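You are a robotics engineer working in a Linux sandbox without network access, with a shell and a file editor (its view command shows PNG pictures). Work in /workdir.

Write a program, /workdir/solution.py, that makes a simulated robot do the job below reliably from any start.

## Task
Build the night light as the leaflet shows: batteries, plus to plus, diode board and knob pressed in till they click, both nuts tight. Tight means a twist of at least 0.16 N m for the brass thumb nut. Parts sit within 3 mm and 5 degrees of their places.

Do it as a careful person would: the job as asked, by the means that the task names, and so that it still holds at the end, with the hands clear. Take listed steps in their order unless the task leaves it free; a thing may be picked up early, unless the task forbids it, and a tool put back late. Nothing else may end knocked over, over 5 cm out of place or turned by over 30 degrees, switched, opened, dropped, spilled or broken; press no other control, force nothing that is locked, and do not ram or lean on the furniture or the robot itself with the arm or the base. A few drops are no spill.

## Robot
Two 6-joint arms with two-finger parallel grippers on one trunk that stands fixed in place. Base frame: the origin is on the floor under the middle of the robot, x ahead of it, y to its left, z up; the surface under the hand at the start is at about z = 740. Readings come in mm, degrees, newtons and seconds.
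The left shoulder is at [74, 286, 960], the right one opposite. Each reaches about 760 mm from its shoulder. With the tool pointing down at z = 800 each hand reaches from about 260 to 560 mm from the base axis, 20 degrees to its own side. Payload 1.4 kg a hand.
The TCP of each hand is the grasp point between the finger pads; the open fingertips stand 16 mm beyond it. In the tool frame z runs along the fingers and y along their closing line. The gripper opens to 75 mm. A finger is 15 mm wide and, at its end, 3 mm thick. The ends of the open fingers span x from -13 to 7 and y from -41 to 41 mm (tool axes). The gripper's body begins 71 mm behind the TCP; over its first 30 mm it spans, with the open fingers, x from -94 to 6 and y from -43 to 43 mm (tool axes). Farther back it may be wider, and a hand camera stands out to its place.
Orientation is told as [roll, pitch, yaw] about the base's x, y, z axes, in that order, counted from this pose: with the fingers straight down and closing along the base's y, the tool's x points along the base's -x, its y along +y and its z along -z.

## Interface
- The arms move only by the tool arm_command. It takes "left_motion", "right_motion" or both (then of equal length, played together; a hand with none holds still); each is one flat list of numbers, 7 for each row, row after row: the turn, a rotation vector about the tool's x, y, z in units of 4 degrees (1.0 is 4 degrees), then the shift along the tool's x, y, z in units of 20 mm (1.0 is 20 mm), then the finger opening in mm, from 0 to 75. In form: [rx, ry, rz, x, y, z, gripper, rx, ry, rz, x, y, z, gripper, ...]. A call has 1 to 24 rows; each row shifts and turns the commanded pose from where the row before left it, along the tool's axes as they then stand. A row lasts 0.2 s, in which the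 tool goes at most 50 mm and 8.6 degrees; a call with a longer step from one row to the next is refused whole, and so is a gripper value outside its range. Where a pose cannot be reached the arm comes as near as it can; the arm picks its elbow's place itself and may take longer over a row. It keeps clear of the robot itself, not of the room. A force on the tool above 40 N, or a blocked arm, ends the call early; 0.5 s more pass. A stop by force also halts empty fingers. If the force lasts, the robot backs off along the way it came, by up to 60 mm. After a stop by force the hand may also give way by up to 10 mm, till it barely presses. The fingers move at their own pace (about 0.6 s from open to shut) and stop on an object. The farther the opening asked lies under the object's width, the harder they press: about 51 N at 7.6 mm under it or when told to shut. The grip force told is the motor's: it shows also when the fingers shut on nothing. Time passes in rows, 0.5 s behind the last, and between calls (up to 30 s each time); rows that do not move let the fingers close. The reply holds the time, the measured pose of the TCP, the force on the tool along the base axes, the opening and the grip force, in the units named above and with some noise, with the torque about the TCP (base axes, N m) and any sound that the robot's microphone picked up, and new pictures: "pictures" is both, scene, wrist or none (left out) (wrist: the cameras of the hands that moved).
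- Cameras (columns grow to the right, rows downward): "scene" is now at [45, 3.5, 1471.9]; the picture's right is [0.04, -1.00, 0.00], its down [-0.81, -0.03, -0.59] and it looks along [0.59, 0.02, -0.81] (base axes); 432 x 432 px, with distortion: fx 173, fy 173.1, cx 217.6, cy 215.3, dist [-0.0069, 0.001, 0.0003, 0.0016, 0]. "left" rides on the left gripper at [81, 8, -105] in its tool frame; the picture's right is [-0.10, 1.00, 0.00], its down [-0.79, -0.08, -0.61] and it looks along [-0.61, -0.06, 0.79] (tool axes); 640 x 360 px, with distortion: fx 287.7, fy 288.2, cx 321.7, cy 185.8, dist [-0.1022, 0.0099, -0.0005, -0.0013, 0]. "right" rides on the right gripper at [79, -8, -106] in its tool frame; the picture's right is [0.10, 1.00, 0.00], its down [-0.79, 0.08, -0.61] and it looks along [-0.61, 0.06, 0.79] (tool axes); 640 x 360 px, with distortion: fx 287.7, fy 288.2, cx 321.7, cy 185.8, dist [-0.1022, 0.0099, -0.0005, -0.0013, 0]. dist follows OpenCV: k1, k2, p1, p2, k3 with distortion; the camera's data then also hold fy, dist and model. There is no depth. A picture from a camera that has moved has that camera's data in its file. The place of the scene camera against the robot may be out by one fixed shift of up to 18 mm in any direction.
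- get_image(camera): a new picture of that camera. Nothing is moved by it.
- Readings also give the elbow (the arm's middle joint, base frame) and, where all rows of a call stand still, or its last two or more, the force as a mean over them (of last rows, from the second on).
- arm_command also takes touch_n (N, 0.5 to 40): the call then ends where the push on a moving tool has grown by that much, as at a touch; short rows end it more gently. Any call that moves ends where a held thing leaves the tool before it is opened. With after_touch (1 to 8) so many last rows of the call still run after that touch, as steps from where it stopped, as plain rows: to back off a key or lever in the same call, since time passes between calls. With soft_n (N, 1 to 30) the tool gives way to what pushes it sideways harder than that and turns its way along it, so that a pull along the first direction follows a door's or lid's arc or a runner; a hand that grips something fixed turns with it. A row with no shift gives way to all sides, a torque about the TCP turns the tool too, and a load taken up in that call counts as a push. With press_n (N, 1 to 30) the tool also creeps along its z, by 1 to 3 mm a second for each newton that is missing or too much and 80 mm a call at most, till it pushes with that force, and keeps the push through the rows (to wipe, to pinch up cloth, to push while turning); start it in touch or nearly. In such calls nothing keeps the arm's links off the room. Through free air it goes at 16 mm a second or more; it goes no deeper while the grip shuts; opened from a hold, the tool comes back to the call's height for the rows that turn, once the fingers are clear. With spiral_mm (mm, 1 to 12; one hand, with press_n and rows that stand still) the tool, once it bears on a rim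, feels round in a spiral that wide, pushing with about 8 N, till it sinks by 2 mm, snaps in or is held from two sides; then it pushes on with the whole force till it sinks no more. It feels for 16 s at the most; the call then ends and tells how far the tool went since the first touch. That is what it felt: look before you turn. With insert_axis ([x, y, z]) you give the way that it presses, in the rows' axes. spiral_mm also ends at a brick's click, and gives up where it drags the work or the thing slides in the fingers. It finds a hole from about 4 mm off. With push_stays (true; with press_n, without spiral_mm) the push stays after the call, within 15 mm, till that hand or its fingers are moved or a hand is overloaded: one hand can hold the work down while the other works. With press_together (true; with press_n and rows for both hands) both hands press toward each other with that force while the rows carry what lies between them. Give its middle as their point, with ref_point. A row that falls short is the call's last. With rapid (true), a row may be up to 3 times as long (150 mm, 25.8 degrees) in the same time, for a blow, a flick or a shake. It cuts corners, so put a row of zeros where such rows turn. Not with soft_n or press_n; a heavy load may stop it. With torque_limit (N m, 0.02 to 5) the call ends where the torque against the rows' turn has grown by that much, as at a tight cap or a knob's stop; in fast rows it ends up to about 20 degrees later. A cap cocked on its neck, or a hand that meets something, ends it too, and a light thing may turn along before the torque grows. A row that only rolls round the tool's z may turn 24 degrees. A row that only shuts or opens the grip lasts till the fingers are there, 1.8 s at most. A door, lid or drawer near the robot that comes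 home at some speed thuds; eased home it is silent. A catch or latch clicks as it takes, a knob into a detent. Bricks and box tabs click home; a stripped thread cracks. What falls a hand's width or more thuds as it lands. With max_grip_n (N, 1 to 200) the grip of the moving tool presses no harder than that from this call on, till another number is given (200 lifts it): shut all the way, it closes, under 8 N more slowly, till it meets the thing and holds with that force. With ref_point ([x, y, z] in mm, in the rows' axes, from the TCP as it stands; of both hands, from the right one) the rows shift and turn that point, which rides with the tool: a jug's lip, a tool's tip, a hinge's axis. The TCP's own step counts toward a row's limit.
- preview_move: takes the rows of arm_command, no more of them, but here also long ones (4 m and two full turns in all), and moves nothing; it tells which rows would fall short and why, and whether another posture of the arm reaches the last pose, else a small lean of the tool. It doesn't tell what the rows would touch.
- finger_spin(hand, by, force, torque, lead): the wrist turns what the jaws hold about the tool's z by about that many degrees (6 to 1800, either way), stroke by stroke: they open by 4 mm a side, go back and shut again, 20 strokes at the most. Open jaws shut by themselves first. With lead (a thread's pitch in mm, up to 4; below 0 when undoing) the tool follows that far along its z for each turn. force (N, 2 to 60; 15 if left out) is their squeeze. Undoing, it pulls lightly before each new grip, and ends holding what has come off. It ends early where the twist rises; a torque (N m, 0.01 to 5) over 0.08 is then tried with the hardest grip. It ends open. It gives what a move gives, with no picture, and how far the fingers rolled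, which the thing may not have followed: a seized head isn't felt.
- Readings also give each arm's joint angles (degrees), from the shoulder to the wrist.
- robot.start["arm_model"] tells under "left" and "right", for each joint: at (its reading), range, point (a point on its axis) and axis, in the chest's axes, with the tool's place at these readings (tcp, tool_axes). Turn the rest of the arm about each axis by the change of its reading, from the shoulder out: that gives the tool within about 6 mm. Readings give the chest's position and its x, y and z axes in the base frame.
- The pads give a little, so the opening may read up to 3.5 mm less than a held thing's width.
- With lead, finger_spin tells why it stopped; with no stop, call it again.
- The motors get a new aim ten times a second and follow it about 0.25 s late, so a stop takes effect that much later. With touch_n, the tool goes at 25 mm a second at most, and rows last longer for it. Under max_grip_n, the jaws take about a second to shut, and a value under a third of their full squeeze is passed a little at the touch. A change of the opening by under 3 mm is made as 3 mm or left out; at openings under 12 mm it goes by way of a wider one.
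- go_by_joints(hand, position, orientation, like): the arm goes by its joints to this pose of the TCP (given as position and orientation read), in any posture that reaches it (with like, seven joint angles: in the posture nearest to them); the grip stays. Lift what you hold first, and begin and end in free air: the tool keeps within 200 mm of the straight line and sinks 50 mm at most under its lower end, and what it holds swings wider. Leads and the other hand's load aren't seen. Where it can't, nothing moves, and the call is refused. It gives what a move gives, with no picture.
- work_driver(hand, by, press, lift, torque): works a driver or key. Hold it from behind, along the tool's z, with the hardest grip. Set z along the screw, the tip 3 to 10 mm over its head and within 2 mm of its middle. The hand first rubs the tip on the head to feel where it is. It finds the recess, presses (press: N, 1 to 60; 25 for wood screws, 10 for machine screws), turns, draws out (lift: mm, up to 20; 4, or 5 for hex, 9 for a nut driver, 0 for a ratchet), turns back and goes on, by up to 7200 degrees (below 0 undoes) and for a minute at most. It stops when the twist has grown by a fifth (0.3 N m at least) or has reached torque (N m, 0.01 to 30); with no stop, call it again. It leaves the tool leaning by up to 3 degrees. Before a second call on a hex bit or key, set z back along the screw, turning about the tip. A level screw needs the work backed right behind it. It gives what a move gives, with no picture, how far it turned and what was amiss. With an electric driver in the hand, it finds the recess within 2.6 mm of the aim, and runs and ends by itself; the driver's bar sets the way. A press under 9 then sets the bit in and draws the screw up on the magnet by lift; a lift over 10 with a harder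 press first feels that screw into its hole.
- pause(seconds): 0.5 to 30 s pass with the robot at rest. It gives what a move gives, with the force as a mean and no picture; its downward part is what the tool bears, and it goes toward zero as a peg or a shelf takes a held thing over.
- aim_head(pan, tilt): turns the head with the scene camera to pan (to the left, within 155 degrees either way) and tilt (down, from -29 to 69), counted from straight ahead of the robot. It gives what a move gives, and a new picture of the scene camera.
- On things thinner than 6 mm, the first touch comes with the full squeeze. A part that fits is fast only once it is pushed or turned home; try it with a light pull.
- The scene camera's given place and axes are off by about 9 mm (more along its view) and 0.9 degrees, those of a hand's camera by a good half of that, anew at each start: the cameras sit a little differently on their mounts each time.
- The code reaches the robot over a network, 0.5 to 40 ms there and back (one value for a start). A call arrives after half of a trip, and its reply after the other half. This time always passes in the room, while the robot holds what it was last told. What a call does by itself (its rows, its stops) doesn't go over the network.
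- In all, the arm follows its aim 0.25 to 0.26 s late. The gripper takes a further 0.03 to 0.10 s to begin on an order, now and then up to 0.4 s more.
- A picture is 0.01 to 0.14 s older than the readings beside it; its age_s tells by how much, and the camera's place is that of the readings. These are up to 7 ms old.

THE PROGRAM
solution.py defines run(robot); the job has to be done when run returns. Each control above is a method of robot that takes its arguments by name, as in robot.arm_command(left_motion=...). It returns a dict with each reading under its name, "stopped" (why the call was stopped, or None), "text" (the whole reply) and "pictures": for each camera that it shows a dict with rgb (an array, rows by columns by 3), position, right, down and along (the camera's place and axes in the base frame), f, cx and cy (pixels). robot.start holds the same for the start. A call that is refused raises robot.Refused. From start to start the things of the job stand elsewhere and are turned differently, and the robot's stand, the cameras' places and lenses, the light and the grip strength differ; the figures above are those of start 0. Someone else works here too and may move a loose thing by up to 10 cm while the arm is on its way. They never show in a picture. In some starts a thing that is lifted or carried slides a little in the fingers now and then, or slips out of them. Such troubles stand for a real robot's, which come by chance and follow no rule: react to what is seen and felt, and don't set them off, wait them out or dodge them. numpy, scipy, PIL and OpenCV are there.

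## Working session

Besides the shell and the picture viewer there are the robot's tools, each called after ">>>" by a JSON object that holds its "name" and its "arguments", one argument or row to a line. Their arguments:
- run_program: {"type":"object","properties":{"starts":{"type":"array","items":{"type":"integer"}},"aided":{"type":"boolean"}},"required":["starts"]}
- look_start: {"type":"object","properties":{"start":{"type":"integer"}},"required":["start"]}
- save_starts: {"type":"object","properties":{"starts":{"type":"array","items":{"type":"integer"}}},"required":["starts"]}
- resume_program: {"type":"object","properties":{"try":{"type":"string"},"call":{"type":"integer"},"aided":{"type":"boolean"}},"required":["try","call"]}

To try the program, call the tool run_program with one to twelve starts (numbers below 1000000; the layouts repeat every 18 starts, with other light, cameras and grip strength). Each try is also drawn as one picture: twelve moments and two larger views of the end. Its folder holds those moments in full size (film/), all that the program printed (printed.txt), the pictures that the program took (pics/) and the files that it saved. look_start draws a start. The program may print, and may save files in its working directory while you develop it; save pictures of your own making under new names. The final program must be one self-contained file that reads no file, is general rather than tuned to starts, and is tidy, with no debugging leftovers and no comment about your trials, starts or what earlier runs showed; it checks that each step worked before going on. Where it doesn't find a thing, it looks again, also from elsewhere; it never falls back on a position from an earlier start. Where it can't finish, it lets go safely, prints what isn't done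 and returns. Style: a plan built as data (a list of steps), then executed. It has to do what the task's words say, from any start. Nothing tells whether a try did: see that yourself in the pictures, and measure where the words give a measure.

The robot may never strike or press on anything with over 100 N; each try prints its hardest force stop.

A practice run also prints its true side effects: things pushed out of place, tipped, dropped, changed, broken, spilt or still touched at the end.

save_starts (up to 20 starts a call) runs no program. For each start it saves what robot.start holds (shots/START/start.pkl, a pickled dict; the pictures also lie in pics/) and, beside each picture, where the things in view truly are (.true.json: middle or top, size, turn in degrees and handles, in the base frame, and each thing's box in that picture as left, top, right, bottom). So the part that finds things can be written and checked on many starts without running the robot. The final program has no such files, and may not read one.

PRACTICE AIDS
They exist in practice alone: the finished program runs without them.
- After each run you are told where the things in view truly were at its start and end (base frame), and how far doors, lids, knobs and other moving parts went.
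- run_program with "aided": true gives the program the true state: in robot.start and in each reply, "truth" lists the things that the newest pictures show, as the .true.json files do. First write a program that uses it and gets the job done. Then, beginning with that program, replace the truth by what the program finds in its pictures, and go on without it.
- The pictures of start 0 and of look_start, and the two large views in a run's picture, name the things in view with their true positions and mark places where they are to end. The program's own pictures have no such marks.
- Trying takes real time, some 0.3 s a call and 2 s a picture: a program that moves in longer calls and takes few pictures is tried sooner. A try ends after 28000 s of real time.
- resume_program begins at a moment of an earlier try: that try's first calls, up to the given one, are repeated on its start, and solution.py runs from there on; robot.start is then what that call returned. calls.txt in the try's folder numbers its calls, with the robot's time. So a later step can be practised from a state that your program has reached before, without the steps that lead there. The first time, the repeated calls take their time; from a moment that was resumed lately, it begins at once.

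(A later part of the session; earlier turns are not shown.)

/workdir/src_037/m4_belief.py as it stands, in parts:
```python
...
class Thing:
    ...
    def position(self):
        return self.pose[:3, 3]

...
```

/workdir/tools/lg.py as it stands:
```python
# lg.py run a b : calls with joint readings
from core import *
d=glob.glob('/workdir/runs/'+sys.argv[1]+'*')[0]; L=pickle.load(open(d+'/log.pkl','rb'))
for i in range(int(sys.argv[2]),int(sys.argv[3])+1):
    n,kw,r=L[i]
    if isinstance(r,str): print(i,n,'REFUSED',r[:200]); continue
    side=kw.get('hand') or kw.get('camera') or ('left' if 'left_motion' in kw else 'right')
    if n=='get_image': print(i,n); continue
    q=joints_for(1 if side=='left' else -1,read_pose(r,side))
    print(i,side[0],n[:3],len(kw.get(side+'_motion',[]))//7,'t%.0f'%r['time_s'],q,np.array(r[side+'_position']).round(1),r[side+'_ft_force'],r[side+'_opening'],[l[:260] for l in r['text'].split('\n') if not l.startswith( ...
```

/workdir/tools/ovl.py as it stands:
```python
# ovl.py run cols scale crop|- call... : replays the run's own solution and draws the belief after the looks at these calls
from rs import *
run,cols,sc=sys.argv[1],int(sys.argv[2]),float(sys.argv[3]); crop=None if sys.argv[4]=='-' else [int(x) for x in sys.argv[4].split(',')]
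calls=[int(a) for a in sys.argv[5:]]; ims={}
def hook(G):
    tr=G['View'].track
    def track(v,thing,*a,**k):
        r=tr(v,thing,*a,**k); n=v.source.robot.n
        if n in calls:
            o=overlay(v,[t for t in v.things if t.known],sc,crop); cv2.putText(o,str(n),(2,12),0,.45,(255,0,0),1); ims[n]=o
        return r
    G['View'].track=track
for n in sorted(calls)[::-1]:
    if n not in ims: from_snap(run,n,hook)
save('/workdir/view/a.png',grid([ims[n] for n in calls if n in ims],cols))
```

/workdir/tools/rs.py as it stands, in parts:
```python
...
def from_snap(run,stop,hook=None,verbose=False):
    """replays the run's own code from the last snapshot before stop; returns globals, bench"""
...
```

```bash
cd /workdir; cat src/m4_belief.py
```

```text
# ------------------------------------------------------------------ belief

class Belief:
    """Error-state Kalman filter. Its members own a slice of the state each."""

    SIZE = 200

    def __init__(self):
        self.P = np.zeros((self.SIZE, self.SIZE))
        self.members, self.used = [], 0

    def enrol(self, member, count):
        self.members.append(member)
        self.used += count
        return slice(self.used - count, self.used)

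    def reset(self, slot, covariance):
        self.P[slot, :] = self.P[:, slot] = 0
        self.P[slot, slot] = covariance

    @contextlib.contextmanager
    def supposing(self):
        """Whatever is learnt within this context is forgotten after it."""
        saved = [(owner, {name: value.copy() if isinstance(value, np.ndarray) else value for name, value in vars(owner).items()})
                 for owner in (self, *self.members)]
        yield
        for owner, state in saved:
            vars(owner).update(state)

    def absorb(self, linearise, information, gradient):
        """Takes in a quadratic cost on a deviation; linearise() gives the deviation and its Jacobian."""
        total = np.zeros(self.SIZE)
        for _ in range(3):
            deviation, A = linearise()
            gain = self.P @ A.T @ np.linalg.inv(np.eye(len(A)) + information @ A @ self.P @ A.T)
            step = -gain @ (gradient + information @ (deviation - A @ total)) - total
            total += step
            for member in self.members:
                member.correct(step[member.slot])
        self.P -= gain @ information @ A @ self.P
        self.P = (self.P + self.P.T) / 2


class Thing:
    """A thing whose pose is known relative to its holder: an arm, another thing or the room."""

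    def __init__(self, belief, kind):
        self.belief, self.kind, self.name = belief, kind, kind.name
        self.holder, self.local, self.known = None, np.eye(4), False
        self.slot = belief.enrol(self, 6)

    @property
    def pose(self):
        return self.local if self.holder is None else self.holder.pose @ self.local

    @property
    def position(self):
        return self.pose[:3, 3]

    def correct(self, step):
        self.local = self.local @ from_twist(step)

    def twists(self):
        """How the state's errors move the thing in the room."""
        out = np.zeros((6, Belief.SIZE)) if self.holder is None else self.holder.twists()
        out[:, self.slot] += adjoint(self.pose)
        return out

    def noise(self, sigma, frame):
        A = adjoint(inverse(self.pose) @ (pose(self.position) if frame is None else frame)) * sigma
        if self.kind.spins is not None:
            A[3 + self.kind.spins] = 0
        return A @ A.T

    def put(self, T, sigma, holder=None, frame=None):
        """Sets the pose, with errors sigma in the given frame (the room's axes by default)."""
        self.holder, self.known = holder, True
        self.local = T if holder is None else inverse(holder.pose) @ T
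        self.belief.reset(self.slot, self.noise(sigma, frame))

    def forget(self):
        """Leaves the pose as a mere hint of where to look."""
        self.local, self.holder, self.known = self.pose, None, False

    def loosen(self, sigma, frame=None):
        self.belief.P[self.slot, self.slot] += self.noise(sigma, frame)


def camera_pose(picture):
    left, _, right = np.linalg.svd(np.array([picture[k] for k in ("right", "down", "along")]).T)
    T = pose(picture["position"])
    T[:3, :3] = left @ right
    return T


class ArmModel:
    """Where an arm's tool and camera truly are, given the motors' readings."""

    OFFSET, SAG, MOUNT, LENS, SLACK, STANCE = (slice(a, b) for a, b in itertools.pairwise((0, 6, 10, 16, 19, 25, 31)))
    SIGMA = np.array([0.5, 0.25, 0.2, 2.7, 1.8, 2.7, 0.03, 0.06, 0.25, 0.3, 3, 3, 6, 0.5, 0.4, 0.4, 0.4, 1.5, 1.5])
    SLACK_SIGMA = np.array([0.13, 0.08, 0.1, 0.13, 0.13, 0.13])
    BACKLASH = np.array([0.17, 0.07, 0.05, 0.11, 0.12, 0.11])

    def __init__(self, belief, side, reply, picture):
        self.belief, self.side, self.sign = belief, side, 1 if side == "left" else -1
        self.slot, self.errors = belief.enrol(self, 31), np.zeros(31)
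        self.errors[self.SAG] = 0.05, 0.1, 0.8, 0.5
        # However far the joints are off, the tool's place reads about right in the middle of the arm's range.
        self.middle = at(400, 300 * self.sign, 850)
        home = joints_for(self.sign, self.middle @ DOWN)
        tool, points, axes = chain(self.sign, home)
        self.errors[self.STANCE] = *(tool - chain(self.sign, home + self.bias(home))[0])[:3, 3], 0, -0.55, 0
        spread = np.eye(31)
        spread[self.STANCE][:3, self.OFFSET] = -RAD * np.cross(axes, tool[:3, 3] - points).T
        spread *= np.r_[self.SIGMA, self.SLACK_SIGMA, 1.5, 1.5, 1.5, 0.2, 0.3, 0]
        belief.reset(self.slot, spread @ spread.T)
        self.mount = inverse(read_pose(reply, side)) @ camera_pose(picture)
        self.motors = read_motors(reply, side, self.sign)
        self.lag, self.opening = np.zeros(6), reply[side + "_opening"]

    def correct(self, step):
        self.errors += step

    def bias(self, motors):
        """True joint angles less the motors' angles, apart from the backlash."""
        out = self.errors[self.OFFSET] + self.errors[self.SLACK]
        out[1:5] += self.errors[self.SAG] * weight_torques(self.sign, motors)
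        return out

    @property
    def stance(self):
        """How the whole arm is displaced."""
        return self.middle @ from_twist(self.errors[self.STANCE]) @ inverse(self.middle)

    def chain(self, joints):
        """The tool's pose and the joints' points and axes, for true joint angles."""
        (tool, points, axes), T = chain(self.sign, joints), self.stance
        return T @ tool, moved(T, points), axes @ T[:3, :3].T

    def joints_for(self, T):
        """True joint angles for tool poses."""
        return joints_for(self.sign, inverse(self.stance) @ T)

    @property
    def joints(self):
        return self.motors + self.bias(self.motors) - self.BACKLASH * self.lag

    @property
    def pose(self):
        return self.chain(self.joints)[0]

    @property
    def eye(self):
        """The camera's pose in the tool's frame."""
        return self.mount @ from_twist(self.errors[self.MOUNT])

    @property
    def camera(self):
        return self.pose @ self.eye

    @property
    def lens(self):
        return self.errors[self.LENS]

    def twists(self):
        _, points, axes = self.chain(self.joints)
        screws = np.c_[RAD * np.cross(points, axes), axes].T
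        out = np.zeros((6, Belief.SIZE))
        own = out[:, self.slot]
        own[:, self.OFFSET] = own[:, self.SLACK] = screws
        own[:, self.SAG] = screws[:, 1:5] * weight_torques(self.sign, self.motors)
        own[:, self.STANCE] = adjoint(self.middle)
        return out

    def camera_twists(self):
        """How the state's errors move the camera and change its lens."""
        out = np.r_[self.twists(), np.zeros((3, Belief.SIZE))]
        own = out[:, self.slot]
        own[:6, self.MOUNT] = adjoint(self.camera)
        own[6:, self.LENS] = np.eye(3)
        return out

    def strain(self, degrees):
        """Allows for the arm having been bent by a load."""
        index = np.arange(Belief.SIZE)[self.slot][self.SLACK]
        self.belief.P[index, index] += degrees ** 2

    def take_reading(self, reply, command=None):
        """Follows the motors; the play in a joint is partly drawn anew when it moves."""
        motors = read_motors(reply, self.side, self.sign)
        travel = abs(motors - self.motors)
        self.lag = np.clip(self.lag + np.where(travel > 0.08, motors - self.motors, 0) / 0.2, -1, 1)
        if command is not None:
            self.lag = np.where(travel > 1, np.clip((command - motors) * 2, -1, 1), self.lag)
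        keep = np.exp(-travel.max() / 25) * np.where(travel > 0.08, 0.9, 0.99)
        index = np.arange(Belief.SIZE)[self.slot][self.SLACK]
        self.errors[self.SLACK] *= keep
        P = self.belief.P
        P[index, :] *= keep[:, None]
        P[:, index] *= keep
        P[index, index] += (1 - keep ** 2) * self.SLACK_SIGMA ** 2
        self.motors, self.opening = motors, reply[self.side + "_opening"]


# ------------------------------------------------------------------ vision

def sample(image, pixels, how=cv2.INTER_LINEAR):
    pixels = np.asarray(pixels, np.float32)
    flat = pixels.reshape(-1, pixels.shape[-2], 2)
    return cv2.remap(image, flat, None, how).reshape(pixels.shape[:-1] + image.shape[2:])


def hidden(points, eye, T, solids, margin=-0.4):
    """Which points lie behind boxes, given in the frame T, as seen from the eye."""
    back = inverse(T)
    start = moved(back, points)[:, None]
    ray = moved(back, eye) - start
    ray = np.where(abs(ray) < 1e-9, 1e-9, ray)
    a, b = (solids[:, 0] - margin - start) / ray, (solids[:, 1] + margin - start) / ray
    enter, leave = np.minimum(a, b).max(2), np.maximum(a, b).min(2)
    return ((enter < leave) & (leave > 0.02) & (enter < 1)).any(1)


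class Hand:
    """An arm's hand, as a thing of exactly known pose."""

    name, known, holder = "hand", True, None

    def __init__(self, arm):
        edges = finger_edges(arm.opening)
        self.kind = Kind(self.name, [lambda eye: edges], hand_solids(arm.opening))
        self.arm, self.twists = arm, arm.twists

    @property
    def pose(self):
        return self.arm.pose


class View:
    """One picture. It is valid until its camera moves."""

    def __init__(self, source, picture, things):
        self.source, self.picture, self.things = source, picture, things
        self.rgb = picture["rgb"]
        self.smooth = cv2.GaussianBlur(self.rgb.astype(np.float32), (0, 0), 0.8)
        self.slopes = [cv2.Sobel(self.smooth, cv2.CV_32F, dx, 1 - dx, scale=1 / 8) for dx in (1, 0)]
        self.draw_mask()

    def draw_mask(self):
        """Marks the pixels that show the room rather than the gripper."""
        self.free = np.ones(self.rgb.shape[:2], np.uint8)
        if isinstance(self.source, ArmModel):
            body = np.array([(x, y, -56) for x in (-98, 7) for y in (-50, 0, 50)] + [(7, -50, -70), (7, 50, -70)])
            for corners in [body] + [c for way in (1, -1) for c in finger_corners(self.source.opening, way)]:
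                pixels = self.project(moved(inverse(self.source.eye), corners))
                cv2.fillConvexPoly(self.free, cv2.convexHull(pixels.round().astype(np.int32)), 0)
            self.free[-60:] = 0
            self.free = cv2.erode(self.free, np.ones((9, 9)))

    def project(self, points, lens_change=0):
        """Pixels of points in the camera's frame."""
        zoom, right, down = self.source.lens + lens_change
        p = self.picture
        k1, k2, p1, p2, k3 = p["dist"]
        depth = np.maximum(points[..., 2], 0.45 * np.hypot(points[..., 0], points[..., 1]) + 1)
        x, y = points[..., 0] / depth, points[..., 1] / depth
        r = x * x + y * y
        bend = 1 + r * (k1 + r * (k2 + r * k3))
        return np.stack([p["f"] * (1 + zoom / 100) * (x * bend + 2 * p1 * x * y + p2 * (r + 2 * x * x)) + p["cx"] + right,
                         p["fy"] * (1 + zoom / 100) * (y * bend + 2 * p2 * x * y + p1 * (r + 2 * y * y)) + p["cy"] + down], -1)

    def pixels(self, points):
        return self.project(moved(inverse(self.source.camera), points))

    def shows(self, pixels, margin=4):
        return ((pixels > margin) & (pixels < np.array(self.free.shape[::-1]) - 1 - margin)).all(-1)

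    def open_to(self, points, but=None):
        """Which points of the room are in plain sight."""
        pixels = self.pixels(points)
        good = self.shows(pixels)
        good[good] = self.free[tuple(pixels[good].round().astype(int).T[::-1])] > 0
        eye = self.source.camera[:3, 3]
        for other in self.things:
            if other.known and other is not but and good.any():
                margin = 1.3 if other.holder is self.source else -0.4
                good[good] = ~hidden(points[good], eye, other.pose, other.kind.solids, margin)
        return good

    def visible_edges(self, thing, relative):
        eye = inverse(relative)[:3, 3]
        edges = thing.kind.edges(eye)
        if not isinstance(thing, Hand):
            edges = edges[self.open_to(moved(self.source.camera @ relative, edges[:, :3]), but=thing)]
            if thing.kind.boxy:
                edges = edges[~hidden(edges[:, :3], eye, np.eye(4), thing.kind.solids)]
        return edges

    def prominence(self, thing):
        """How much of a thing shows, and from how near."""
        relative = inverse(self.source.camera) @ thing.pose
        return len(self.visible_edges(thing, relative)) / np.linalg.norm(relative[:3, 3])

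    def outline(self, edges, relative, lens_change):
        """Pixels of edge samples and their outward normals in the picture."""
        here, ahead, outside = (self.project(moved(relative, edges[:, :3] + 0.05 * step), lens_change)
                                for step in (0, edges[:, 3:6], edges[:, 6:9]))
        normals = unit((ahead - here)[:, ::-1] * (1, -1))
        return here, normals * np.where((normals * (outside - here)).sum(1) < 0, -1, 1)[:, None]

    def contrast(self, pixels, normals, colours, how=cv2.INTER_LINEAR):
        """How steeply the colours fall off along the normals."""
        return -sum((sample(slope, pixels, how) * colours).sum(-1) * normals[..., k] for k, slope in enumerate(self.slopes))

    def slide(self, pixels, normals, colours, reach, swing):
        """Shifts and turns an outline in the picture to where it meets the most contrast."""
        pick = slice(None, None, 1 + len(pixels) // 120)
        centre = pixels.mean(0)
        radius = np.linalg.norm(pixels - centre, axis=1).max()
        steps = np.arange(-int(reach / 2), int(reach / 2) + 1) * 2.0
        shifts = np.stack(np.meshgrid(steps, steps), -1).reshape(-1, 1, 2)
        best, count = (-np.inf, pixels), min(6, int(swing * RAD * radius / 3))
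        for angle in np.arange(-count, count + 1) * swing / max(count, 1):
            placed = (pixels - centre) @ rz(angle)[:2, :2].T + centre
            score = np.clip(self.contrast(placed[pick] + shifts, normals[pick], colours[pick]), -3, 7).mean(1)
            score -= 0.3 * ((shifts ** 2).sum((1, 2)) / reach ** 2 + (angle / swing) ** 2)
            if score.max() > best[0]:
                best = score.max(), placed + shifts[score.argmax()]
        return best[1]

    def snap(self, pixels, normals, colours, reach):
        """The nearest strong edge along each normal, and its strength."""
        offsets = np.arange(-reach - 0.5, reach + 0.6, 0.5)
        slope = self.contrast(pixels[:, None] + normals[:, None] * offsets[:, None],
                              normals[:, None], colours[:, None], cv2.INTER_CUBIC)
        before, mid, after = slope[:, :-2], slope[:, 1:-1], slope[:, 2:]
        peaks = np.where((mid >= before) & (mid > after), mid, 0) * np.exp(-0.5 * (offsets[1:-1] / reach) ** 2)
        k = np.arange(len(pixels)), peaks.argmax(1)
        offset = offsets[1:-1][k[1]] + 0.25 * (before[k] - after[k]) / np.minimum(before[k] - 2 * mid[k] + after[k], -1e-6)
        return pixels + normals * np.clip(offset, -reach - 1, reach + 1)[:, None], peaks[k]

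    def relation(self, thing):
        """The thing's pose in the camera, and how the state's errors change it and the lens."""
        A = self.source.camera_twists()
        A[:6] = adjoint(inverse(thing.pose)) @ (thing.twists() - A[:6])
        return inverse(self.source.camera) @ thing.pose, A

    def fit(self, thing):
        """Fits a thing's edges near where it is believed to be; None if too little of it shows."""
        start, A = self.relation(thing)
        prior = 2 * A @ self.source.belief.P @ A.T
        edges = self.visible_edges(thing, start)
        if len(edges) < 14:
            return None

        def distances(change, points, targets, normals):
            def across(c):
                return ((self.project(moved(start @ from_twist(c), points), c[6:]) - targets) * normals).sum(1)
            errors = across(change)
            return errors, np.array([(across(change + 1e-3 * e) - errors) / 1e-3 for e in np.eye(9)]).T

        change = np.zeros(9)
        pixels, normals = self.outline(edges, start, 0)
        J = distances(change, edges[:, :3], pixels, normals)[1]
        spread = 2.2 * np.sqrt(((J @ prior) * J).sum(1).max())
        reaches = [r for r in (7, 4.5) if r < spread] + [3, 2]
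        if spread > 6:
            reaches.insert(0, None)
        for reach in reaches:
            relative = start @ from_twist(change)
            edges = self.visible_edges(thing, relative)
            if len(edges) < 14:
                return None
            pixels, normals = self.outline(edges, relative, change[6:])
            if reach is None:
                swing = min(12.0, 2 * np.sqrt(np.diag(prior)[3:6].max())) + 0.1
                targets, trust = self.slide(pixels, normals, edges[:, 9:], min(spread, 50), swing), np.ones(len(edges))
            else:
                targets, strength = self.snap(pixels, normals, edges[:, 9:], reach)
                trust = np.where(strength > 1.5, np.minimum(strength / 6, 1), 0)
            scale, bloat = 0.15 * (reach or 40) + 0.1, 0.0
            for _ in range(3):
                errors, J = distances(change, edges[:, :3], targets, normals)
                weights = trust / (1 + ((errors - bloat) / scale) ** 2) / (0.3 ** 2 * max(1, len(edges) / 40))
                # Blur moves all edges in or out by a common amount, which is left open.
                common = weights / (weights.sum() + 0.35 ** -2)
                weighted = J * weights[:, None] - np.outer(weights, common @ J)
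                information, gradient = J.T @ weighted, errors @ weighted
                step = -prior @ np.linalg.solve(np.eye(9) + information @ prior, gradient - information @ change) - change
                change, gradient, errors = change + step, gradient + information @ step, errors + J @ step
                bloat = common @ errors
        matched = (trust > 0) & (abs(errors - bloat) < 0.8)
        # The model's size and squareness are only so good, which matters for small things.
        blur = 0.4 / np.linalg.norm(edges[:, :3] - edges[:, :3].mean(0), axis=1).max()
        depth = np.r_[inverse(relative)[:3, 3] * blur, np.zeros(6)]
        flaws = np.outer(depth, depth) + np.diag(np.r_[[0.08] * 3, [0.3 * blur / RAD] * 3, 0, 0, 0] ** 2)
        soften = np.linalg.inv(np.eye(9) + information @ flaws)
        return Fit(start @ from_twist(change), self.source.lens + change[6:], soften @ information, soften @ gradient,
                   matched.mean(), matched.sum(), np.sqrt(max(-change @ gradient, 0)))

    def track(self, thing, slip=None, frame=None, least=0.55, only_slips=False):
        """Corrects the belief by this picture. True if the thing is there, False if not, None if out of sight.

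        Where that explains the picture better, the thing is taken to have slipped, by about slip in the frame.
        If nothing else explains it, the arm is taken to have bent as well.
        """
        belief, best = self.source.belief, None
        before, seen = belief.P.copy(), None
        for scale, bend in ((0, 0),) if slip is None else ((0, 0), (0.25, 0), (1, 0), (0.25, 0.2), (1, 0.4)):
            if bend and best and best[0].share >= least:
                break
            if scale:
                thing.loosen(np.multiply(slip, scale), frame)
                self.source.strain(bend)
            found = self.fit(thing)
            if found:
                seen = False
                if found.surprise < 5 and (not best or found.beats(best[0])):
                    best = found, scale, belief.P.copy()
            belief.P[:] = before
            if best and best[0].share > 0.94:
                break
        note(f"    [{CALLS[0]}{self.source.side[0]}] {thing.name} {bool(best and best[0].share >= least) or seen}", best and f"{best[0].share:.2f}/{best[0].count}/{best[0].surprise:.1f} slip {best[1]}", "" if best or not found else f"{found.share:.2f}/{found.count}/{found.surprise:.1f}")  # dbg
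        if not best or best[0].share < least:
            return seen
        if best[1] or not only_slips:
            belief.P[:] = best[2]
            self.accept(thing, best[0])
        return True

    def accept(self, thing, found):
        def linearise():
            relative, A = self.relation(thing)
            return np.r_[to_twist(inverse(found.relative) @ relative), self.source.lens - found.lens], A
        self.source.belief.absorb(linearise, found.information, found.gradient)


class Fit:
    """The outcome of fitting an edge model: the pose in the camera and the cost around it."""

    def __init__(self, relative, lens, information, gradient, share, count, surprise):
        self.relative, self.lens, self.information, self.gradient = relative, lens, information, gradient
        self.share, self.count, self.surprise = share, count, surprise

    def beats(self, other):
        """Whether it matches clearly more edges than another fit, and leaves clearly fewer unmatched."""
        return self.count > 1.04 * other.count + 3 and 1 - self.share < 0.75 * (1 - other.share)
```

```bash
cd /workdir; python3 tools/ovl.py 037_start87 2 1.2 - 286 288 289 385 2>&1 | tail -3; python3 tools/lg.py 037_start87 286 297 | cut -c1-220
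```

```text
286 l arm 5 t488 [ 11.01  25.84 120.89  22.83  60.81 -78.56] [399.8 189.6 787.9] [-0.8, -1.1, -2.2] 36.8 
287 l go_ 0 t490 [ 11.04  25.47 120.87  22.97  60.84 -78.59] [400.4 189.4 790. ] [-0.7, -1.2, -2.0] 36.8 
288 l arm 17 t494 [17.45 44.67 83.16 49.63 90.92 15.64] [442.9 170.  802.8] [-4.3, 2.1, 0.9] 73.8 
289 l arm 6 t496 [15.38 45.69 86.59 43.56 86.37 13.49] [445.2 172.5 782.2] [-0.8, -1.6, 1.9] 73.8 
290 l arm 2 t497 [15.51 45.62 86.58 43.85 86.84 13.61] [444.4 173.1 782.7] [1.8, -0.5, -0.1] 73.8 
291 l arm 2 t498 [15.53 45.58 86.63 44.39 87.42 13.53] [442.4 175.3 782.8] [1.4, 0.1, 0.5] 73.8 
292 l arm 5 t500 [13.56 47.39 89.68 38.38 81.77 12.28] [442.1 173.8 760.3] [0.4, -0.2, 6.6] 73.8 
293 l arm 2 t500 [13.55 47.38 89.69 38.38 81.77 12.27] [442.1 173.9 760.3] [0.0, -0.3, 7.0] 73.8 
294 l arm 2 t501 [13.52 47.39 89.69 38.37 81.66 12.14] [442.1 173.9 760.3] [-0.3, -0.7, 7.1] 73.8 
295 l arm 2 t502 [13.5  47.26 89.79 37.95 81.45 12.12] [443.5 173.1 760.8] [-1.1, -1.6, 0.6] 4.4 
296 l arm 2 t503 [13.49 47.24 89.82 37.92 81.46 12.21] [443.5 173.1 760.8] [-0.4, -0.1, -0.6] 4.4 
297 l arm 2 t504 [13.5  47.26 89.79 37.95 81.45 12.12] [443.5 173.1 760.8] [-1.2, 0.1, -0.7] 12.3 
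```

View /workdir/view/a.png

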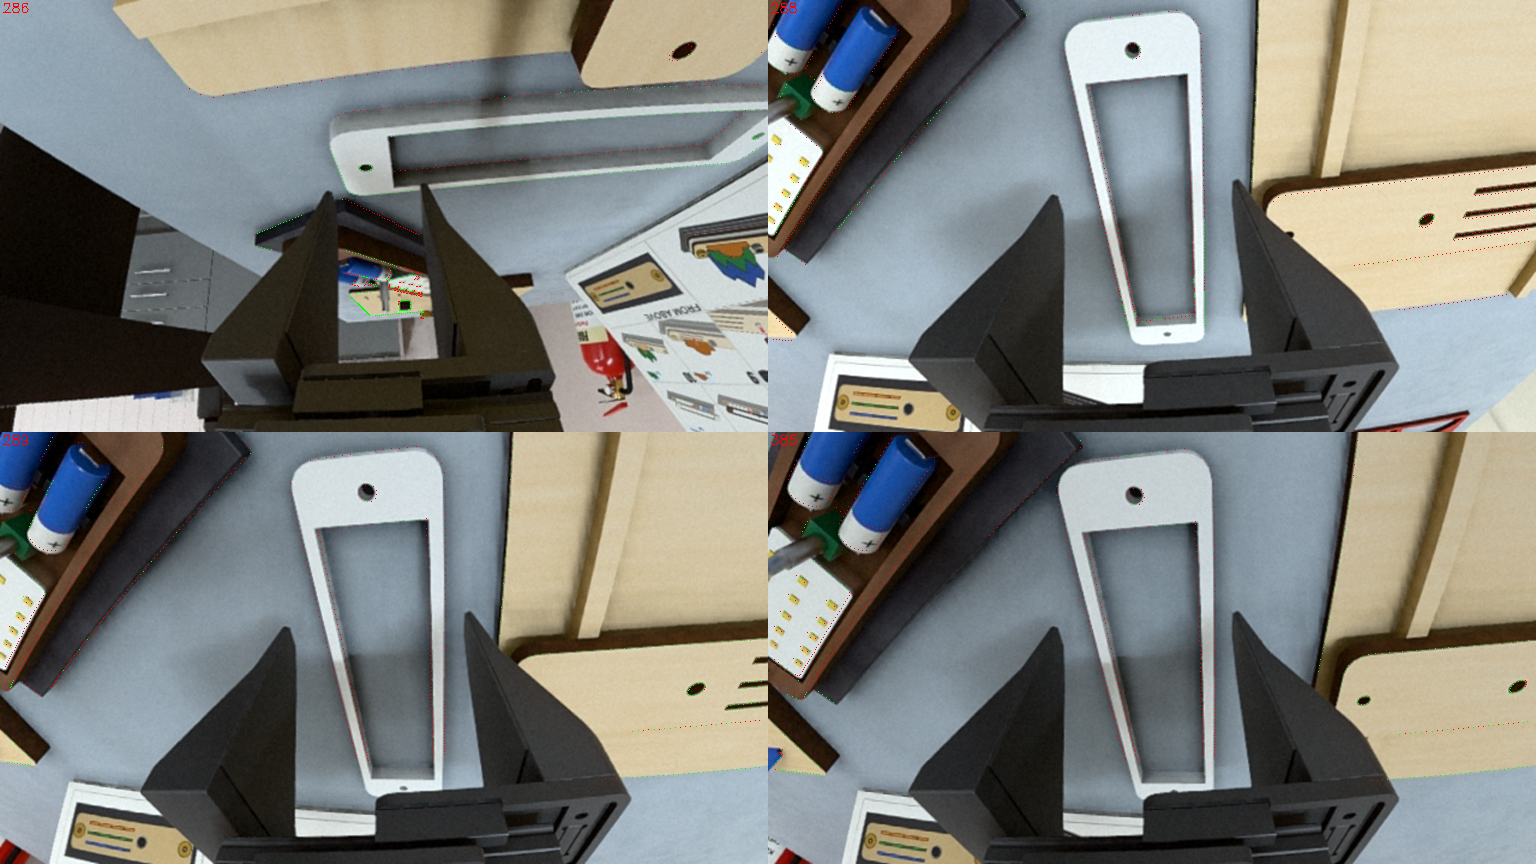

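```bash
cd /workdir; cat tools/rs.py; cat > tools/y1.py <<'E'
# y1.py run kindname a b : believed pose of a thing and of the fingertips after each look / at each call
from rs import *
run,name,a,b=sys.argv[1],sys.argv[2],int(sys.argv[3]),int(sys.argv[4])
def hook(G):
    tr=G['View'].track
    def track(v,thing,*x,**k):
        p0=G['to_twist'](thing.pose); r=tr(v,thing,*x,**k); n=v.source.robot.n
        if a<=n<=b and name in thing.name: print(n,r,'before',p0.round(1),'after',G['to_twist'](thing.pose).round(1),'ctr',thing.position.round(1),'tilt',round(G['tilt_of'](thing.pose),1),'tip',G['moved'](v.source.pose,G['TIP']).round(1),file=sys.stderr)
        return r
    G['View'].track=track
    sh=G['Arm'].shut
    def shut(arm,f):
        n=arm.robot.n
        if a<=n<=b: print(n,'shut tips',G['moved'](arm.pose,[G['TIP']+(0,s*arm.opening/2,0) for s in (1,-1)]).round(1).tolist(),file=sys.stderr)
        return sh(arm,f)
    G['Arm'].shut=shut
from_snap(run,b,hook)
E
python3 tools/y1.py 037_start87 white 280 295 2>&1 | tail; python3 tools/y1.py 037_start87 white 380 390 2>&1 | tail -4;  python3 tools/y1.py 037_start88 white 220 231 2>&1 | tail -4; python3 tools/y1.py 037_start78 white 200 207 2>&1 | tail -4
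```

```text
from core import *
import core, io, contextlib as _c
Z=open('/workdir/src/z_debug.py').read(); ZS=Z[Z.index('SNAPS = {}'):Z.index('class Recorder')]
def rundir(run): return glob.glob('/workdir/runs/'+run+'*')[0]
def from_snap(run,stop,hook=None,verbose=False):
    """replays the run's own code from the last snapshot before stop; returns globals, bench"""
    d=rundir(run); G={'__name__':'sol','_pickle':pickle}; exec(compile(open(d+'/solution.py').read().split('# ---- development only')[0],'sol','exec'),G); exec(ZS,G)
    for l in open(d+'/solution.py'):
        if l.startswith('PLAN[:]'): exec(l,G)
    G['note']=(lambda *a:print(*a,file=sys.stderr)) if verbose else (lambda *a:None); G['CALLS']=[0]; G['sounds']=lambda a:''; G['snapshot']=lambda *a:None
    G['truth']=lambda b,a,p:(a.reply.get('pictures') or a.play([a.command],picture=True)) and '' if b.robot.log[0][2].get('truth') else ''
    if hook: hook(G)
    start,snaps=pickle.load(open(d+'/snaps.pkl','rb')); notes=open(d+'/notes.txt').read()
    import re; firsts=[int(x) for x in re.findall(r'try 0 call (\d+)',notes)]
    call=max(c for c in snaps if c<stop and c in firsts); R=Replay(d,stop); R.n=call
    b,left=G['restore'](R,G['unpack'](start),snaps[call])
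    try:
        with _c.redirect_stdout(io.StringIO()): G['execute'](b,list(G['PLAN'])[-left:])
    except EndOfLog: pass
    return G,b,R
def current(run,call):
    """bench of the current source at a snapshot"""
    d=rundir(run); G=vars(core); G['_pickle']=pickle; exec(ZS,G); start,snaps=pickle.load(open(d+'/snaps.pkl','rb')); R=Replay(d); R.n=call
    return G['restore'](R,G['unpack'](start),snaps[call])[0],R
def feed(b,R,to):
    """gives the arms the logged readings up to a call"""
    while R.n<to:
        R.n+=1; n,kw,r=R.log[R.n]
        if isinstance(r,str): continue
        side=kw.get('hand') or kw.get('camera') or ('left' if 'left_motion' in kw else 'right'); a=b.arms[side=='right']
        if n=='get_image': a.reply['pictures']=R.get(R.n)['pictures']
        else: a.reply=R.get(R.n); a.take_reading(a.reply)
    return a
281 True before [488.8 174.8 757.5   1.5  -0.1 179.9] after [488.8 174.8 757.5   1.5  -0.1 179.9] ctr [488.8 174.8 757.5] tilt 1.0 tip [384.5 174.4 764.7]
286 True before [497.6 173.5 740.    0.    0.  180. ] after [497.2 174.8 740.1  -0.    0.  179.9] ctr [497.2 174.8 740.1] tilt 0.0 tip [398.5 186.1 771.4]
288 True before [497.2 174.8 740.1  -0.    0.  179.9] after [495.3 173.8 742.9   0.5   7.4 179.8] ctr [495.3 173.8 742.9] tilt 4.7 tip [442.4 174.8 787.6]
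289 True before [495.3 173.8 742.9   0.5   7.4 179.8] after [496.8 173.7 743.   -0.   15.  179.3] ctr [496.8 173.7 743. ] tilt 9.6 tip [443.9 174.1 767.7]
294 shut tips [[440.8, 210.3, 740.4], [440.9, 137.5, 752.4]]
384 True before [496.5 147.1 740.9  -0.   -0.   -0.2] after [497.2 145.8 743.3  -4.2  -0.3  -0.4] ctr [497.2 145.8 743.3] tilt 4.2 tip [440.8 148.7 788.6]
385 True before [497.2 145.8 743.3  -4.2  -0.3  -0.4] after [497.2 146.6 742.9  -9.1  -0.2  -0.2] ctr [497.2 146.6 742.9] tilt 9.1 tip [443.7 146.5 764.7]
389 shut tips [[442.1, 184.7, 739.9], [442.0, 111.8, 751.4]]
225 True before [516.3 126.  740.5  -0.2  -0.5 120.2] after [517.  124.6 744.6   2.2   4.2 120.1] ctr [517.  124.6 744.6] tilt 3.9 tip [485.4 176.8 782.3]
226 True before [517.  124.6 744.6   2.2   4.2 120.1] after [515.3 126.1 742.9   5.7   9.3 119.9] ctr [515.3 126.1 742.9] tilt 9.0 tip [492.5 172.9 767.2]
230 shut tips [[522.4, 191.3, 741.3], [458.7, 154.4, 752.2]]
202 True before [586.1 385.3 755.2   3.    3.1 -67.5] after [587.  385.4 754.5   2.9   2.8 -67.8] ctr [587.  385.4 754.5] tilt 3.8 tip [570.4 424.9 813.4]
203 True before [587.  385.4 754.5   2.9   2.8 -67.8] after [587.3 385.5 754.3   2.9   2.8 -67.9] ctr [587.3 385.5 754.3] tilt 3.8 tip [570.4 421.7 778.2]
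206 shut tips [[608.0, 436.4, 762.8], [539.7, 408.5, 761.5]]
```

```bash
cd /workdir; cat src/m2_shapes.py src/m3_parts.py
```

```text
# ------------------------------------------------------------- edge models
# A shape gives the edges that show from an eye point, one row for each sample:
# position, tangent, outward direction, and the colour in which the inside is
# richer than the outside.

DARK, LIGHT, GREY = (-1, -1, -1), (1, 1, 1), (-1, -0.3, 0.3)
WHITE, WOOD, WALNUT = (0, 0.3, 1), (1, 1, 0.5), (1, 0.2, -0.6)
YELLOW, BRASS = (0.6, 0.5, -1), (0.25, 0.1, -1)
BLUE, GREEN, RUSSET = (-1, -0.4, 0.8), (-1, 0.5, -0.6), (0.8, -1, -0.3)
# The panes' colours are blind to the edges between pale wood and its dark slots.
AMBER, LEAF, AZURE = (1, -0.7, -0.55), (-0.78, 1, -0.2), (-0.65, 0, 1)


def rounded(half_x, half_y, radius=0.0, centre=(0, 0), step=3.0):
    """Points and outward normals along a rectangle with round corners."""
    points, normals = [], []
    for normal, reach, half in (((1, 0), half_x, half_y), ((0, 1), half_y, half_x),
                                ((-1, 0), half_x, half_y), ((0, -1), half_y, half_x)):
        normal, along = np.array(normal, float), np.array([-normal[1], normal[0]], float)
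        count = int(round(2 * (half - radius) / step))
        for s in (np.arange(count) + 0.5) / max(count, 1) * 2 - 1:
            points.append(normal * reach + along * s * (half - radius))
            normals.append(normal)
        count = max(3, int(round(radius * np.pi / 2 / step))) if radius else 0
        for angle in (np.arange(count) + 0.5) / max(count, 1) * np.pi / 2:
            out = normal * np.cos(angle) + along * np.sin(angle)
            points.append(normal * (reach - radius) + along * (half - radius) + out * radius)
            normals.append(out)
    return np.array(points) + centre, np.array(normals)


def circle(radius, centre=(0, 0), step=2.0):
    return rounded(radius, radius, radius, centre, step)


def polygon(corners, step=3.0):
    """Points and outward normals along an open, counter-clockwise chain of corners."""
    points, normals = [], []
    for a, b in zip(np.array(corners[:-1], float), np.array(corners[1:], float)):
        count = max(1, int(np.linalg.norm(b - a) / step))
        for s in (np.arange(count) + 1) / (count + 1):
            points.append(a + (b - a) * s)
            normals.append(unit([b[1] - a[1], a[0] - b[0]]))
    return np.array(points), np.array(normals)


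def stroke(half_x, half_y, centre, count=3):
    """Points and outward normals on the two sides of a stroke along y."""
    points = [(way * half_x, y) for way in (1, -1) for y in np.linspace(-half_y, half_y, count)]
    return np.array(points) + centre, np.sign(points) * (1, 0)


def inward(outline):
    return outline[0], -outline[1]


def flat_edges(outline, z, colour):
    points, normals = outline
    zero = np.zeros(len(points))
    return np.c_[points, zero + z, -normals[:, 1], normals[:, 0], zero, normals, zero,
                 np.tile(unit(colour), (len(points), 1))]


def mark(outline, z, colour):
    """An outline that shows whole on a top face."""
    edges = flat_edges(outline, z, colour)
    return lambda eye: edges


def prism(outline, bottom, top, colour, top_colour=None):
    """The silhouette of an upright wall."""
    low, high = flat_edges(outline, bottom, colour), flat_edges(outline, top, top_colour or colour)

    def seen(eye):
        facing = (unit(eye - high[:, :3]) * high[:, 6:9]).sum(1)
        return np.concatenate([edges[facing < 0] if beyond else edges[facing > 0.06]
                               for edges, beyond in ((low, eye[2] < bottom), (high, eye[2] > top))])
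    return seen


def brink(outline, z, colour, least=0.1):
    """The upper edge of a wall, where that wall shows."""
    edges = flat_edges(outline, z, colour)
    return lambda eye: edges[(unit(eye - edges[:, :3]) * edges[:, 6:9]).sum(1) > least]


def rod(start, end, radius, colour, step=2.0):
    """The two side lines of a cylinder."""
    start, end = np.array(start, float), np.array(end, float)
    axis, count = unit(end - start), max(2, int(np.linalg.norm(end - start) / step))
    spine = start + (end - start) * ((np.arange(count) + 0.5) / count)[:, None]

    def seen(eye):
        toward = eye - start - axis * ((eye - start) @ axis)
        sine = radius / max(np.linalg.norm(toward), radius * 1.01)
        sides = [unit(toward) * sine + np.cross(axis, unit(toward)) * way * np.sqrt(1 - sine ** 2)
                 for way in (1, -1)]
        return np.concatenate([np.c_[spine + out * radius, np.tile(np.r_[axis, out, unit(colour)], (count, 1))]
                               for out in sides])
    return seen


def turned(T, shape):
    """A shape that is given in the frame T."""
    back = inverse(T)

    def seen(eye):
        e = shape(moved(back, eye))
        return np.c_[moved(T, e[:, :3]), e[:, 3:6] @ T[:3, :3].T, e[:, 6:9] @ T[:3, :3].T, e[:, 9:]]
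    return seen


def box(x, y, z):
    return np.array([x, y, z], float).T


# The outer front edge and the inner back edge of a finger, from its tip on:
# tool x, distance from the pad's plane, tool z.
FINGER_FRONT = np.array([(6.7, 2.8, 15.8), (7.0, 7.4, -11.4), (8.6, 16.0, -36.5)])
FINGER_BACK = np.array([(-3.9, 0.2, 16.6), (-17.7, 0.2, 1.1), (-46.8, 2.0, -32.0)])


def finger_edges(opening):
    rows = []
    for way in (1, -1):
        def place(p):
            return np.array([p[0], way * (p[1] + opening / 2), p[2]])
        tip = [FINGER_FRONT[0] * (1, 0.35, 1), FINGER_FRONT[0] * (1, 0.65, 1)]
        lines = [(tip, (0, 0, 1), 3), (FINGER_FRONT[0:2], (0, way, 0), 12), (FINGER_FRONT[1:3], (0, way, 0), 16)]
        if opening > 28:
            lines += [(FINGER_BACK[0:2], (0, -way, 0), 12), (FINGER_BACK[1:3], (0, -way, 0), 12)]
        for (a, b), out, count in lines:
            a, b = place(a), place(b)
            rows += [np.r_[a + (b - a) * s, unit(b - a), out, unit(DARK)] for s in np.linspace(0.12, 0.88, count)]
    return np.array(rows)


def hand_solids(opening):
    """Boxes that cover a hand up to its wrist, in the tool's frame."""
    slabs = ((-12, 6, 8, 18), (-20, 8, 0, 8), (-30, 10, -12, 0), (-44, 15, -26, -12), (-70, 22, -42, -26), (-98, 28, -52, -42))
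    fingers = [box((back, 9), sorted((way * opening / 2, way * (opening / 2 + thick))), zs) for back, thick, *zs in slabs for way in (1, -1)]
    return fingers + [box((-100, 9), (-52, 52), (-86, -48)), box((-100, 12), (-55, 55), (-290, -86)), box((0, 108), (-28, 28), (-135, -79))]


def finger_corners(opening, way):
    """Corners of the two convex pieces of a finger."""
    inner = FINGER_FRONT * (1, 0, 1)
    root = [(7, 30, -52), (7, 0, -52), (-90, 0, -48), (-90, 25, -48)]
    pieces = (np.r_[FINGER_FRONT[:2], inner[:2], FINGER_BACK[:2]],
              np.r_[FINGER_FRONT[1:], inner[1:], FINGER_BACK[1:], root])
    return [(piece + (0, opening / 2, 0)) * (1, way, 1) for piece in pieces]


# ------------------------------------------------------------------- parts
# Every part has its origin in the middle of its underside, with x along its
# length; a battery has it in its centre, with x toward the plus end.

FEET, BASE_WEIGHT = 3.0, 7.0
SLATE_TOP, DECK, LAYER = 7.75, 14.55, 10.0
POST_X, POST_TOP, SHAFT_X, SHAFT_TOP = 104.0, 52.0, -24.0, 55.0
SLOT_X, SLOT_PITCH = 40.0, 16.0
CLIP_X, CLIP_Y, CLIP_FLOOR = -62.0, 11.5, 18.2
RAIL_TOP = 16.0
PLATE, WINDOW = rounded(117, 29, 10.3), inward(rounded(92, 23.1))


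class Kind:
    """What one sort of thing looks like, the boxes that it fills, and the axis about which it is round.

    If it is boxy, the boxes also tell which of its own edges it hides.
    """

    def __init__(self, name, shapes, solids, spins=None, boxy=True):
        self.name, self.shapes, self.solids, self.spins = name, shapes, np.array(solids), spins
        self.boxy = boxy and spins is None
        self.low, self.high = self.solids[:, 0].min(0), self.solids[:, 1].max(0)
        self.corners = np.array(list(itertools.product(*zip(self.low, self.high))))

    def edges(self, eye):
        return np.concatenate([shape(eye) for shape in self.shapes])


def post_holes():
    return [mark(circle(3.05, (x, 0), 1.5), LAYER, DARK) for x in (-POST_X, POST_X)]


def slots(z):
    return [mark(rounded(40, 1.95, 0, (SLOT_X, y), 2.5), z, DARK) for y in (-SLOT_PITCH, 0, SLOT_PITCH)]


def ring_solids(bottom, top):
    return ([box((-92, 92), ys, (bottom, top)) for ys in ((-29, -23), (23, 29))]
            + [box(xs, (-29, 29), (bottom, top)) for xs in ((-117, -92), (92, 117))])


def base_kind(layers, wired=True):
    """The base with so many of its three layers on it, and with the diode board or without."""
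    top = DECK + layers * LAYER
    shapes = [prism(rounded(125, 45), -0.4, SLATE_TOP, DARK)]
    shapes += [mark(stroke(1.1, 1.6, (x, -37)), 8.5, LIGHT) for x in (-24, -13, -9, -4.1, 3.1, 9.5, 20.6, 24.6, 29.5)]
    shapes += [[mark(PLATE, top, WALNUT)],
               [mark(PLATE, top, WALNUT), brink(WINDOW, top, LIGHT)],
               [prism(rim, top - LAYER, top, WHITE) for rim in (PLATE, WINDOW)],
               [mark(PLATE, top, WOOD), *slots(top), brink(PLATE, top - LAYER, DARK, 0.3), brink(PLATE, top - 2 * LAYER, LIGHT, 0.3)]][layers]
    solids = [box((-125, 125), (-45, 45), (-FEET, SLATE_TOP)), box((-28, -20), (-4, 4), (DECK, SHAFT_TOP)),
              box((-117, 117), (-29, 29), (SLATE_TOP, top if layers == 3 else DECK))]
    solids += [box((x - 3, x + 3), (-3, 3), (DECK, POST_TOP)) for x in (-POST_X, POST_X)]
    if layers < 3:
        shapes += [prism(rounded(6.5, 6.5, 0, (SHAFT_X - 0.4, 0), 2), DECK, 27.2, GREEN)]
        solids += [box((-31, -17), (-7, 7), (DECK, 27))]
        solids += [box((x - 1, x + 1), (y - 5, y + 5), (DECK, 28.5)) for x in (-89, -35) for y in (-CLIP_Y, CLIP_Y)]
        solids += [box((-67, -57), (y - 2, y + 2), (DECK, 32)) for y in (-20.5, -2.2, 2.2, 20.5)]
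        solids += ring_solids(DECK, top) if layers else [box((x - 2, x + 2), (-2, 2), (DECK, 23)) for x in (SLOT_X - 35, SLOT_X + 35)]
    if wired and layers < 3:
        shapes += [turned(at(SLOT_X, 0, DECK), DIODE.edges)]
        solids += list(DIODE.solids + (SLOT_X, 0, DECK))
    for y in () if layers else (-CLIP_Y, CLIP_Y):
        shapes += [mark(rounded(3.9, 1.3, 0, (-79, y), 2), DECK, LIGHT), mark(stroke(1.2, 2.5, (-45, y + 0.6), 2), DECK, LIGHT),
                   mark(stroke(3.5, 0.3, (-45, y + 0.6), 2), DECK, LIGHT), prism(stroke(8, 5, (CLIP_X, y), 5), DECK, CLIP_FLOOR, GREY)]
    return Kind("base", shapes, solids)


def frame_kind(name, wall, face=None):
    shapes = [prism(rim, 0, LAYER, wall, face) for rim in (PLATE, WINDOW)] + [brink(rim, LAYER, LIGHT) for rim in (PLATE, WINDOW) if face]
    return Kind(name, shapes + post_holes(), ring_solids(0, LAYER))


def top_kind():
    shapes = [mark(PLATE, LAYER, WOOD), mark(circle(4.3, (SHAFT_X, 0), 1.5), LAYER, DARK)]
    return Kind("top plate", shapes + slots(LAYER) + post_holes(), [box((-117, 117), (-29, 29), (0, LAYER))])


def diode_kind():
    lamps = [mark(rounded(2.2, 2.2, 0, (x, y), 4), 10.6, YELLOW) for x in (-32, -16, 0, 16, 32) for y in (-16, 0, 16)]
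    return Kind("diode board", lamps + [mark(rounded(48, 21, 3.5), 10, WHITE)], [box((-48, 48), (-21, 21), (0, 10))])


def battery_kind():
    lying = ry(90)

    def rim(x, colour, way, on_skyline):
        """The arc of the mantle at x, with the colour on its side against the way."""
        ring = flat_edges(circle(7, step=1.5), 0, colour)
        radial = ring[:, 6:9] @ lying[:3, :3].T
        edges = np.c_[radial * 6.75 + (x, 0, 0), np.cross((1, 0, 0), radial), np.tile((way, 0, 0), (len(ring), 1)), ring[:, 9:]]

        def seen(eye):
            facing = (unit(eye - edges[:, :3]) * radial).sum(1)
            if on_skyline and (eye[0] - x) * way > 0:
                return np.c_[edges[:, :6], radial, edges[:, 9:]][facing < -0.35]
            return edges[facing > 0.35]
        return seen
    shapes = [rod((-24, 0, 0), (8, 0, 0), 6.85, BLUE), rod((11, 0, 0), (23, 0, 0), 7.2, WHITE),
              rim(-25, BLUE, -1, True), rim(9.7, BLUE, 1, False), rim(23.8, WHITE, 1, True)]
    return Kind("battery", shapes, [box((-25, 25), (-7, 7), (-7, 7))], spins=0)


def round_kind(name, radius, bottom, top, colour):
    shapes = [prism(circle(radius, step=1.0), bottom, top, colour), rod((0, 0, bottom + 1), (0, 0, top - 1), radius + 0.1, colour)]
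    return Kind(name, shapes, [box((-radius, radius), (-radius, radius), (0, 14))], spins=2)


def pane_kind(name, colour, half_outline):
    """A pane stands in its x-z plane; the outline runs up its +x side from the shoulder."""
    corners = [(0, 0), (39, 0), (39, 18), *half_outline]
    faces = turned(rx(90), prism(polygon(corners + [(-x, z) for x, z in corners[-2::-1]]), -2, 2, colour))
    ends, rim = flat_edges(stroke(46, 1.2, (0, 0), 4), 18, colour), polygon(half_outline, 1)[0]

    def seen(eye):
        edges = np.r_[faces(eye), ends]
        x, y, z = (edges[:, :3] + np.multiply.outer(np.arange(-89, 90, 2), unit(eye - edges[:, :3]))).T
        top = np.interp(abs(x), *np.transpose(half_outline[:0:-1]), right=0)
        return edges[~((abs(y) < 1.9) & (z < top - 0.5) & (z > np.where(abs(x) < 38.5, 0.5, 18.5))).any(1)]
    levels = np.r_[18, np.linspace(half_outline[1][1], half_outline[-1][1], 7)]
    slabs = [(rim[rim[:, 1] > low + 2, 0].max(), (low, high)) for low, high in itertools.pairwise(levels)]
    return Kind(name, [seen], [box((-half, half), (-2, 2), zs) for half, zs in [(39, (0, 18)), *slabs]], boxy=False)


TOP, DIODE, BATTERY = top_kind(), diode_kind(), battery_kind()
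WALNUT_FRAME = frame_kind("walnut frame", DARK, RUSSET)
WHITE_FRAME = frame_kind("white frame", WHITE)
LAYERS = [WALNUT_FRAME, WHITE_FRAME, TOP]
# The base takes on a new look with each of these parts.
BASE, GROWTH = base_kind(0, False), dict(zip([DIODE, *LAYERS], map(base_kind, range(4))))
STAGES = [BASE, *GROWTH.values()]
NUT = round_kind("nut", 11.55, 3.7, 13.4, BRASS)
KNOB = round_kind("knob", 9.65, -0.6, 13.1, DARK)
SUN = [(27 * np.cos(a * RAD), 32 + 27 * np.sin(a * RAD)) for a in range(0, 91, 10)]
ORANGE_PANE = pane_kind("orange pane", AMBER, [(46, 18), (46, 31)] + SUN)
GREEN_PANE = pane_kind("green pane", LEAF, [(46, 18), (46, 46.5), (33, 78), (21, 52), (0, 94)])
BLUE_PANE = pane_kind("blue pane", AZURE, [(46, 18), (46, 82), (32, 104), (22, 94), (0, 128)])
PANES = [ORANGE_PANE, GREEN_PANE, BLUE_PANE]
PANE_BOARD = Kind("pane board",
                  [mark(polygon([(-135, -8), (-135, -122)], 4), 6, WALNUT), mark(polygon([(-127, -130), (127, -130)], 4), 6, WALNUT),
                   mark(polygon([(135, -122), (135, -8)], 4), 6, WALNUT), mark(polygon([(135, 8), (135, 122)], 4), 20, WALNUT),
                   mark(polygon([(127, 130), (-127, 130)], 4), 20, WALNUT), mark(polygon([(-135, 122), (-135, 8)], 4), 20, WALNUT),
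                   brink(polygon([(-127, 0), (127, 0)], 4), 20, LIGHT)],
                  [box((-135, 135), (-130, 130), (0, 6)), box((-135, 135), (0, 130), (0, 20))]
                  + [box((-99, -79), (y - 1.5, y + 1.5), (0, 10)) for y in (-40, -60, -90, -110)])
FRAME_BOARD = Kind("frame board", [mark(rounded(135, 130, 8, step=4), 6, WALNUT)],
                   [box((-135, 135), (-130, 130), (0, 6))] + [box((x - 5, x + 5), (-126, 126), (0, RAIL_TOP)) for x in (-96, 96)])
```

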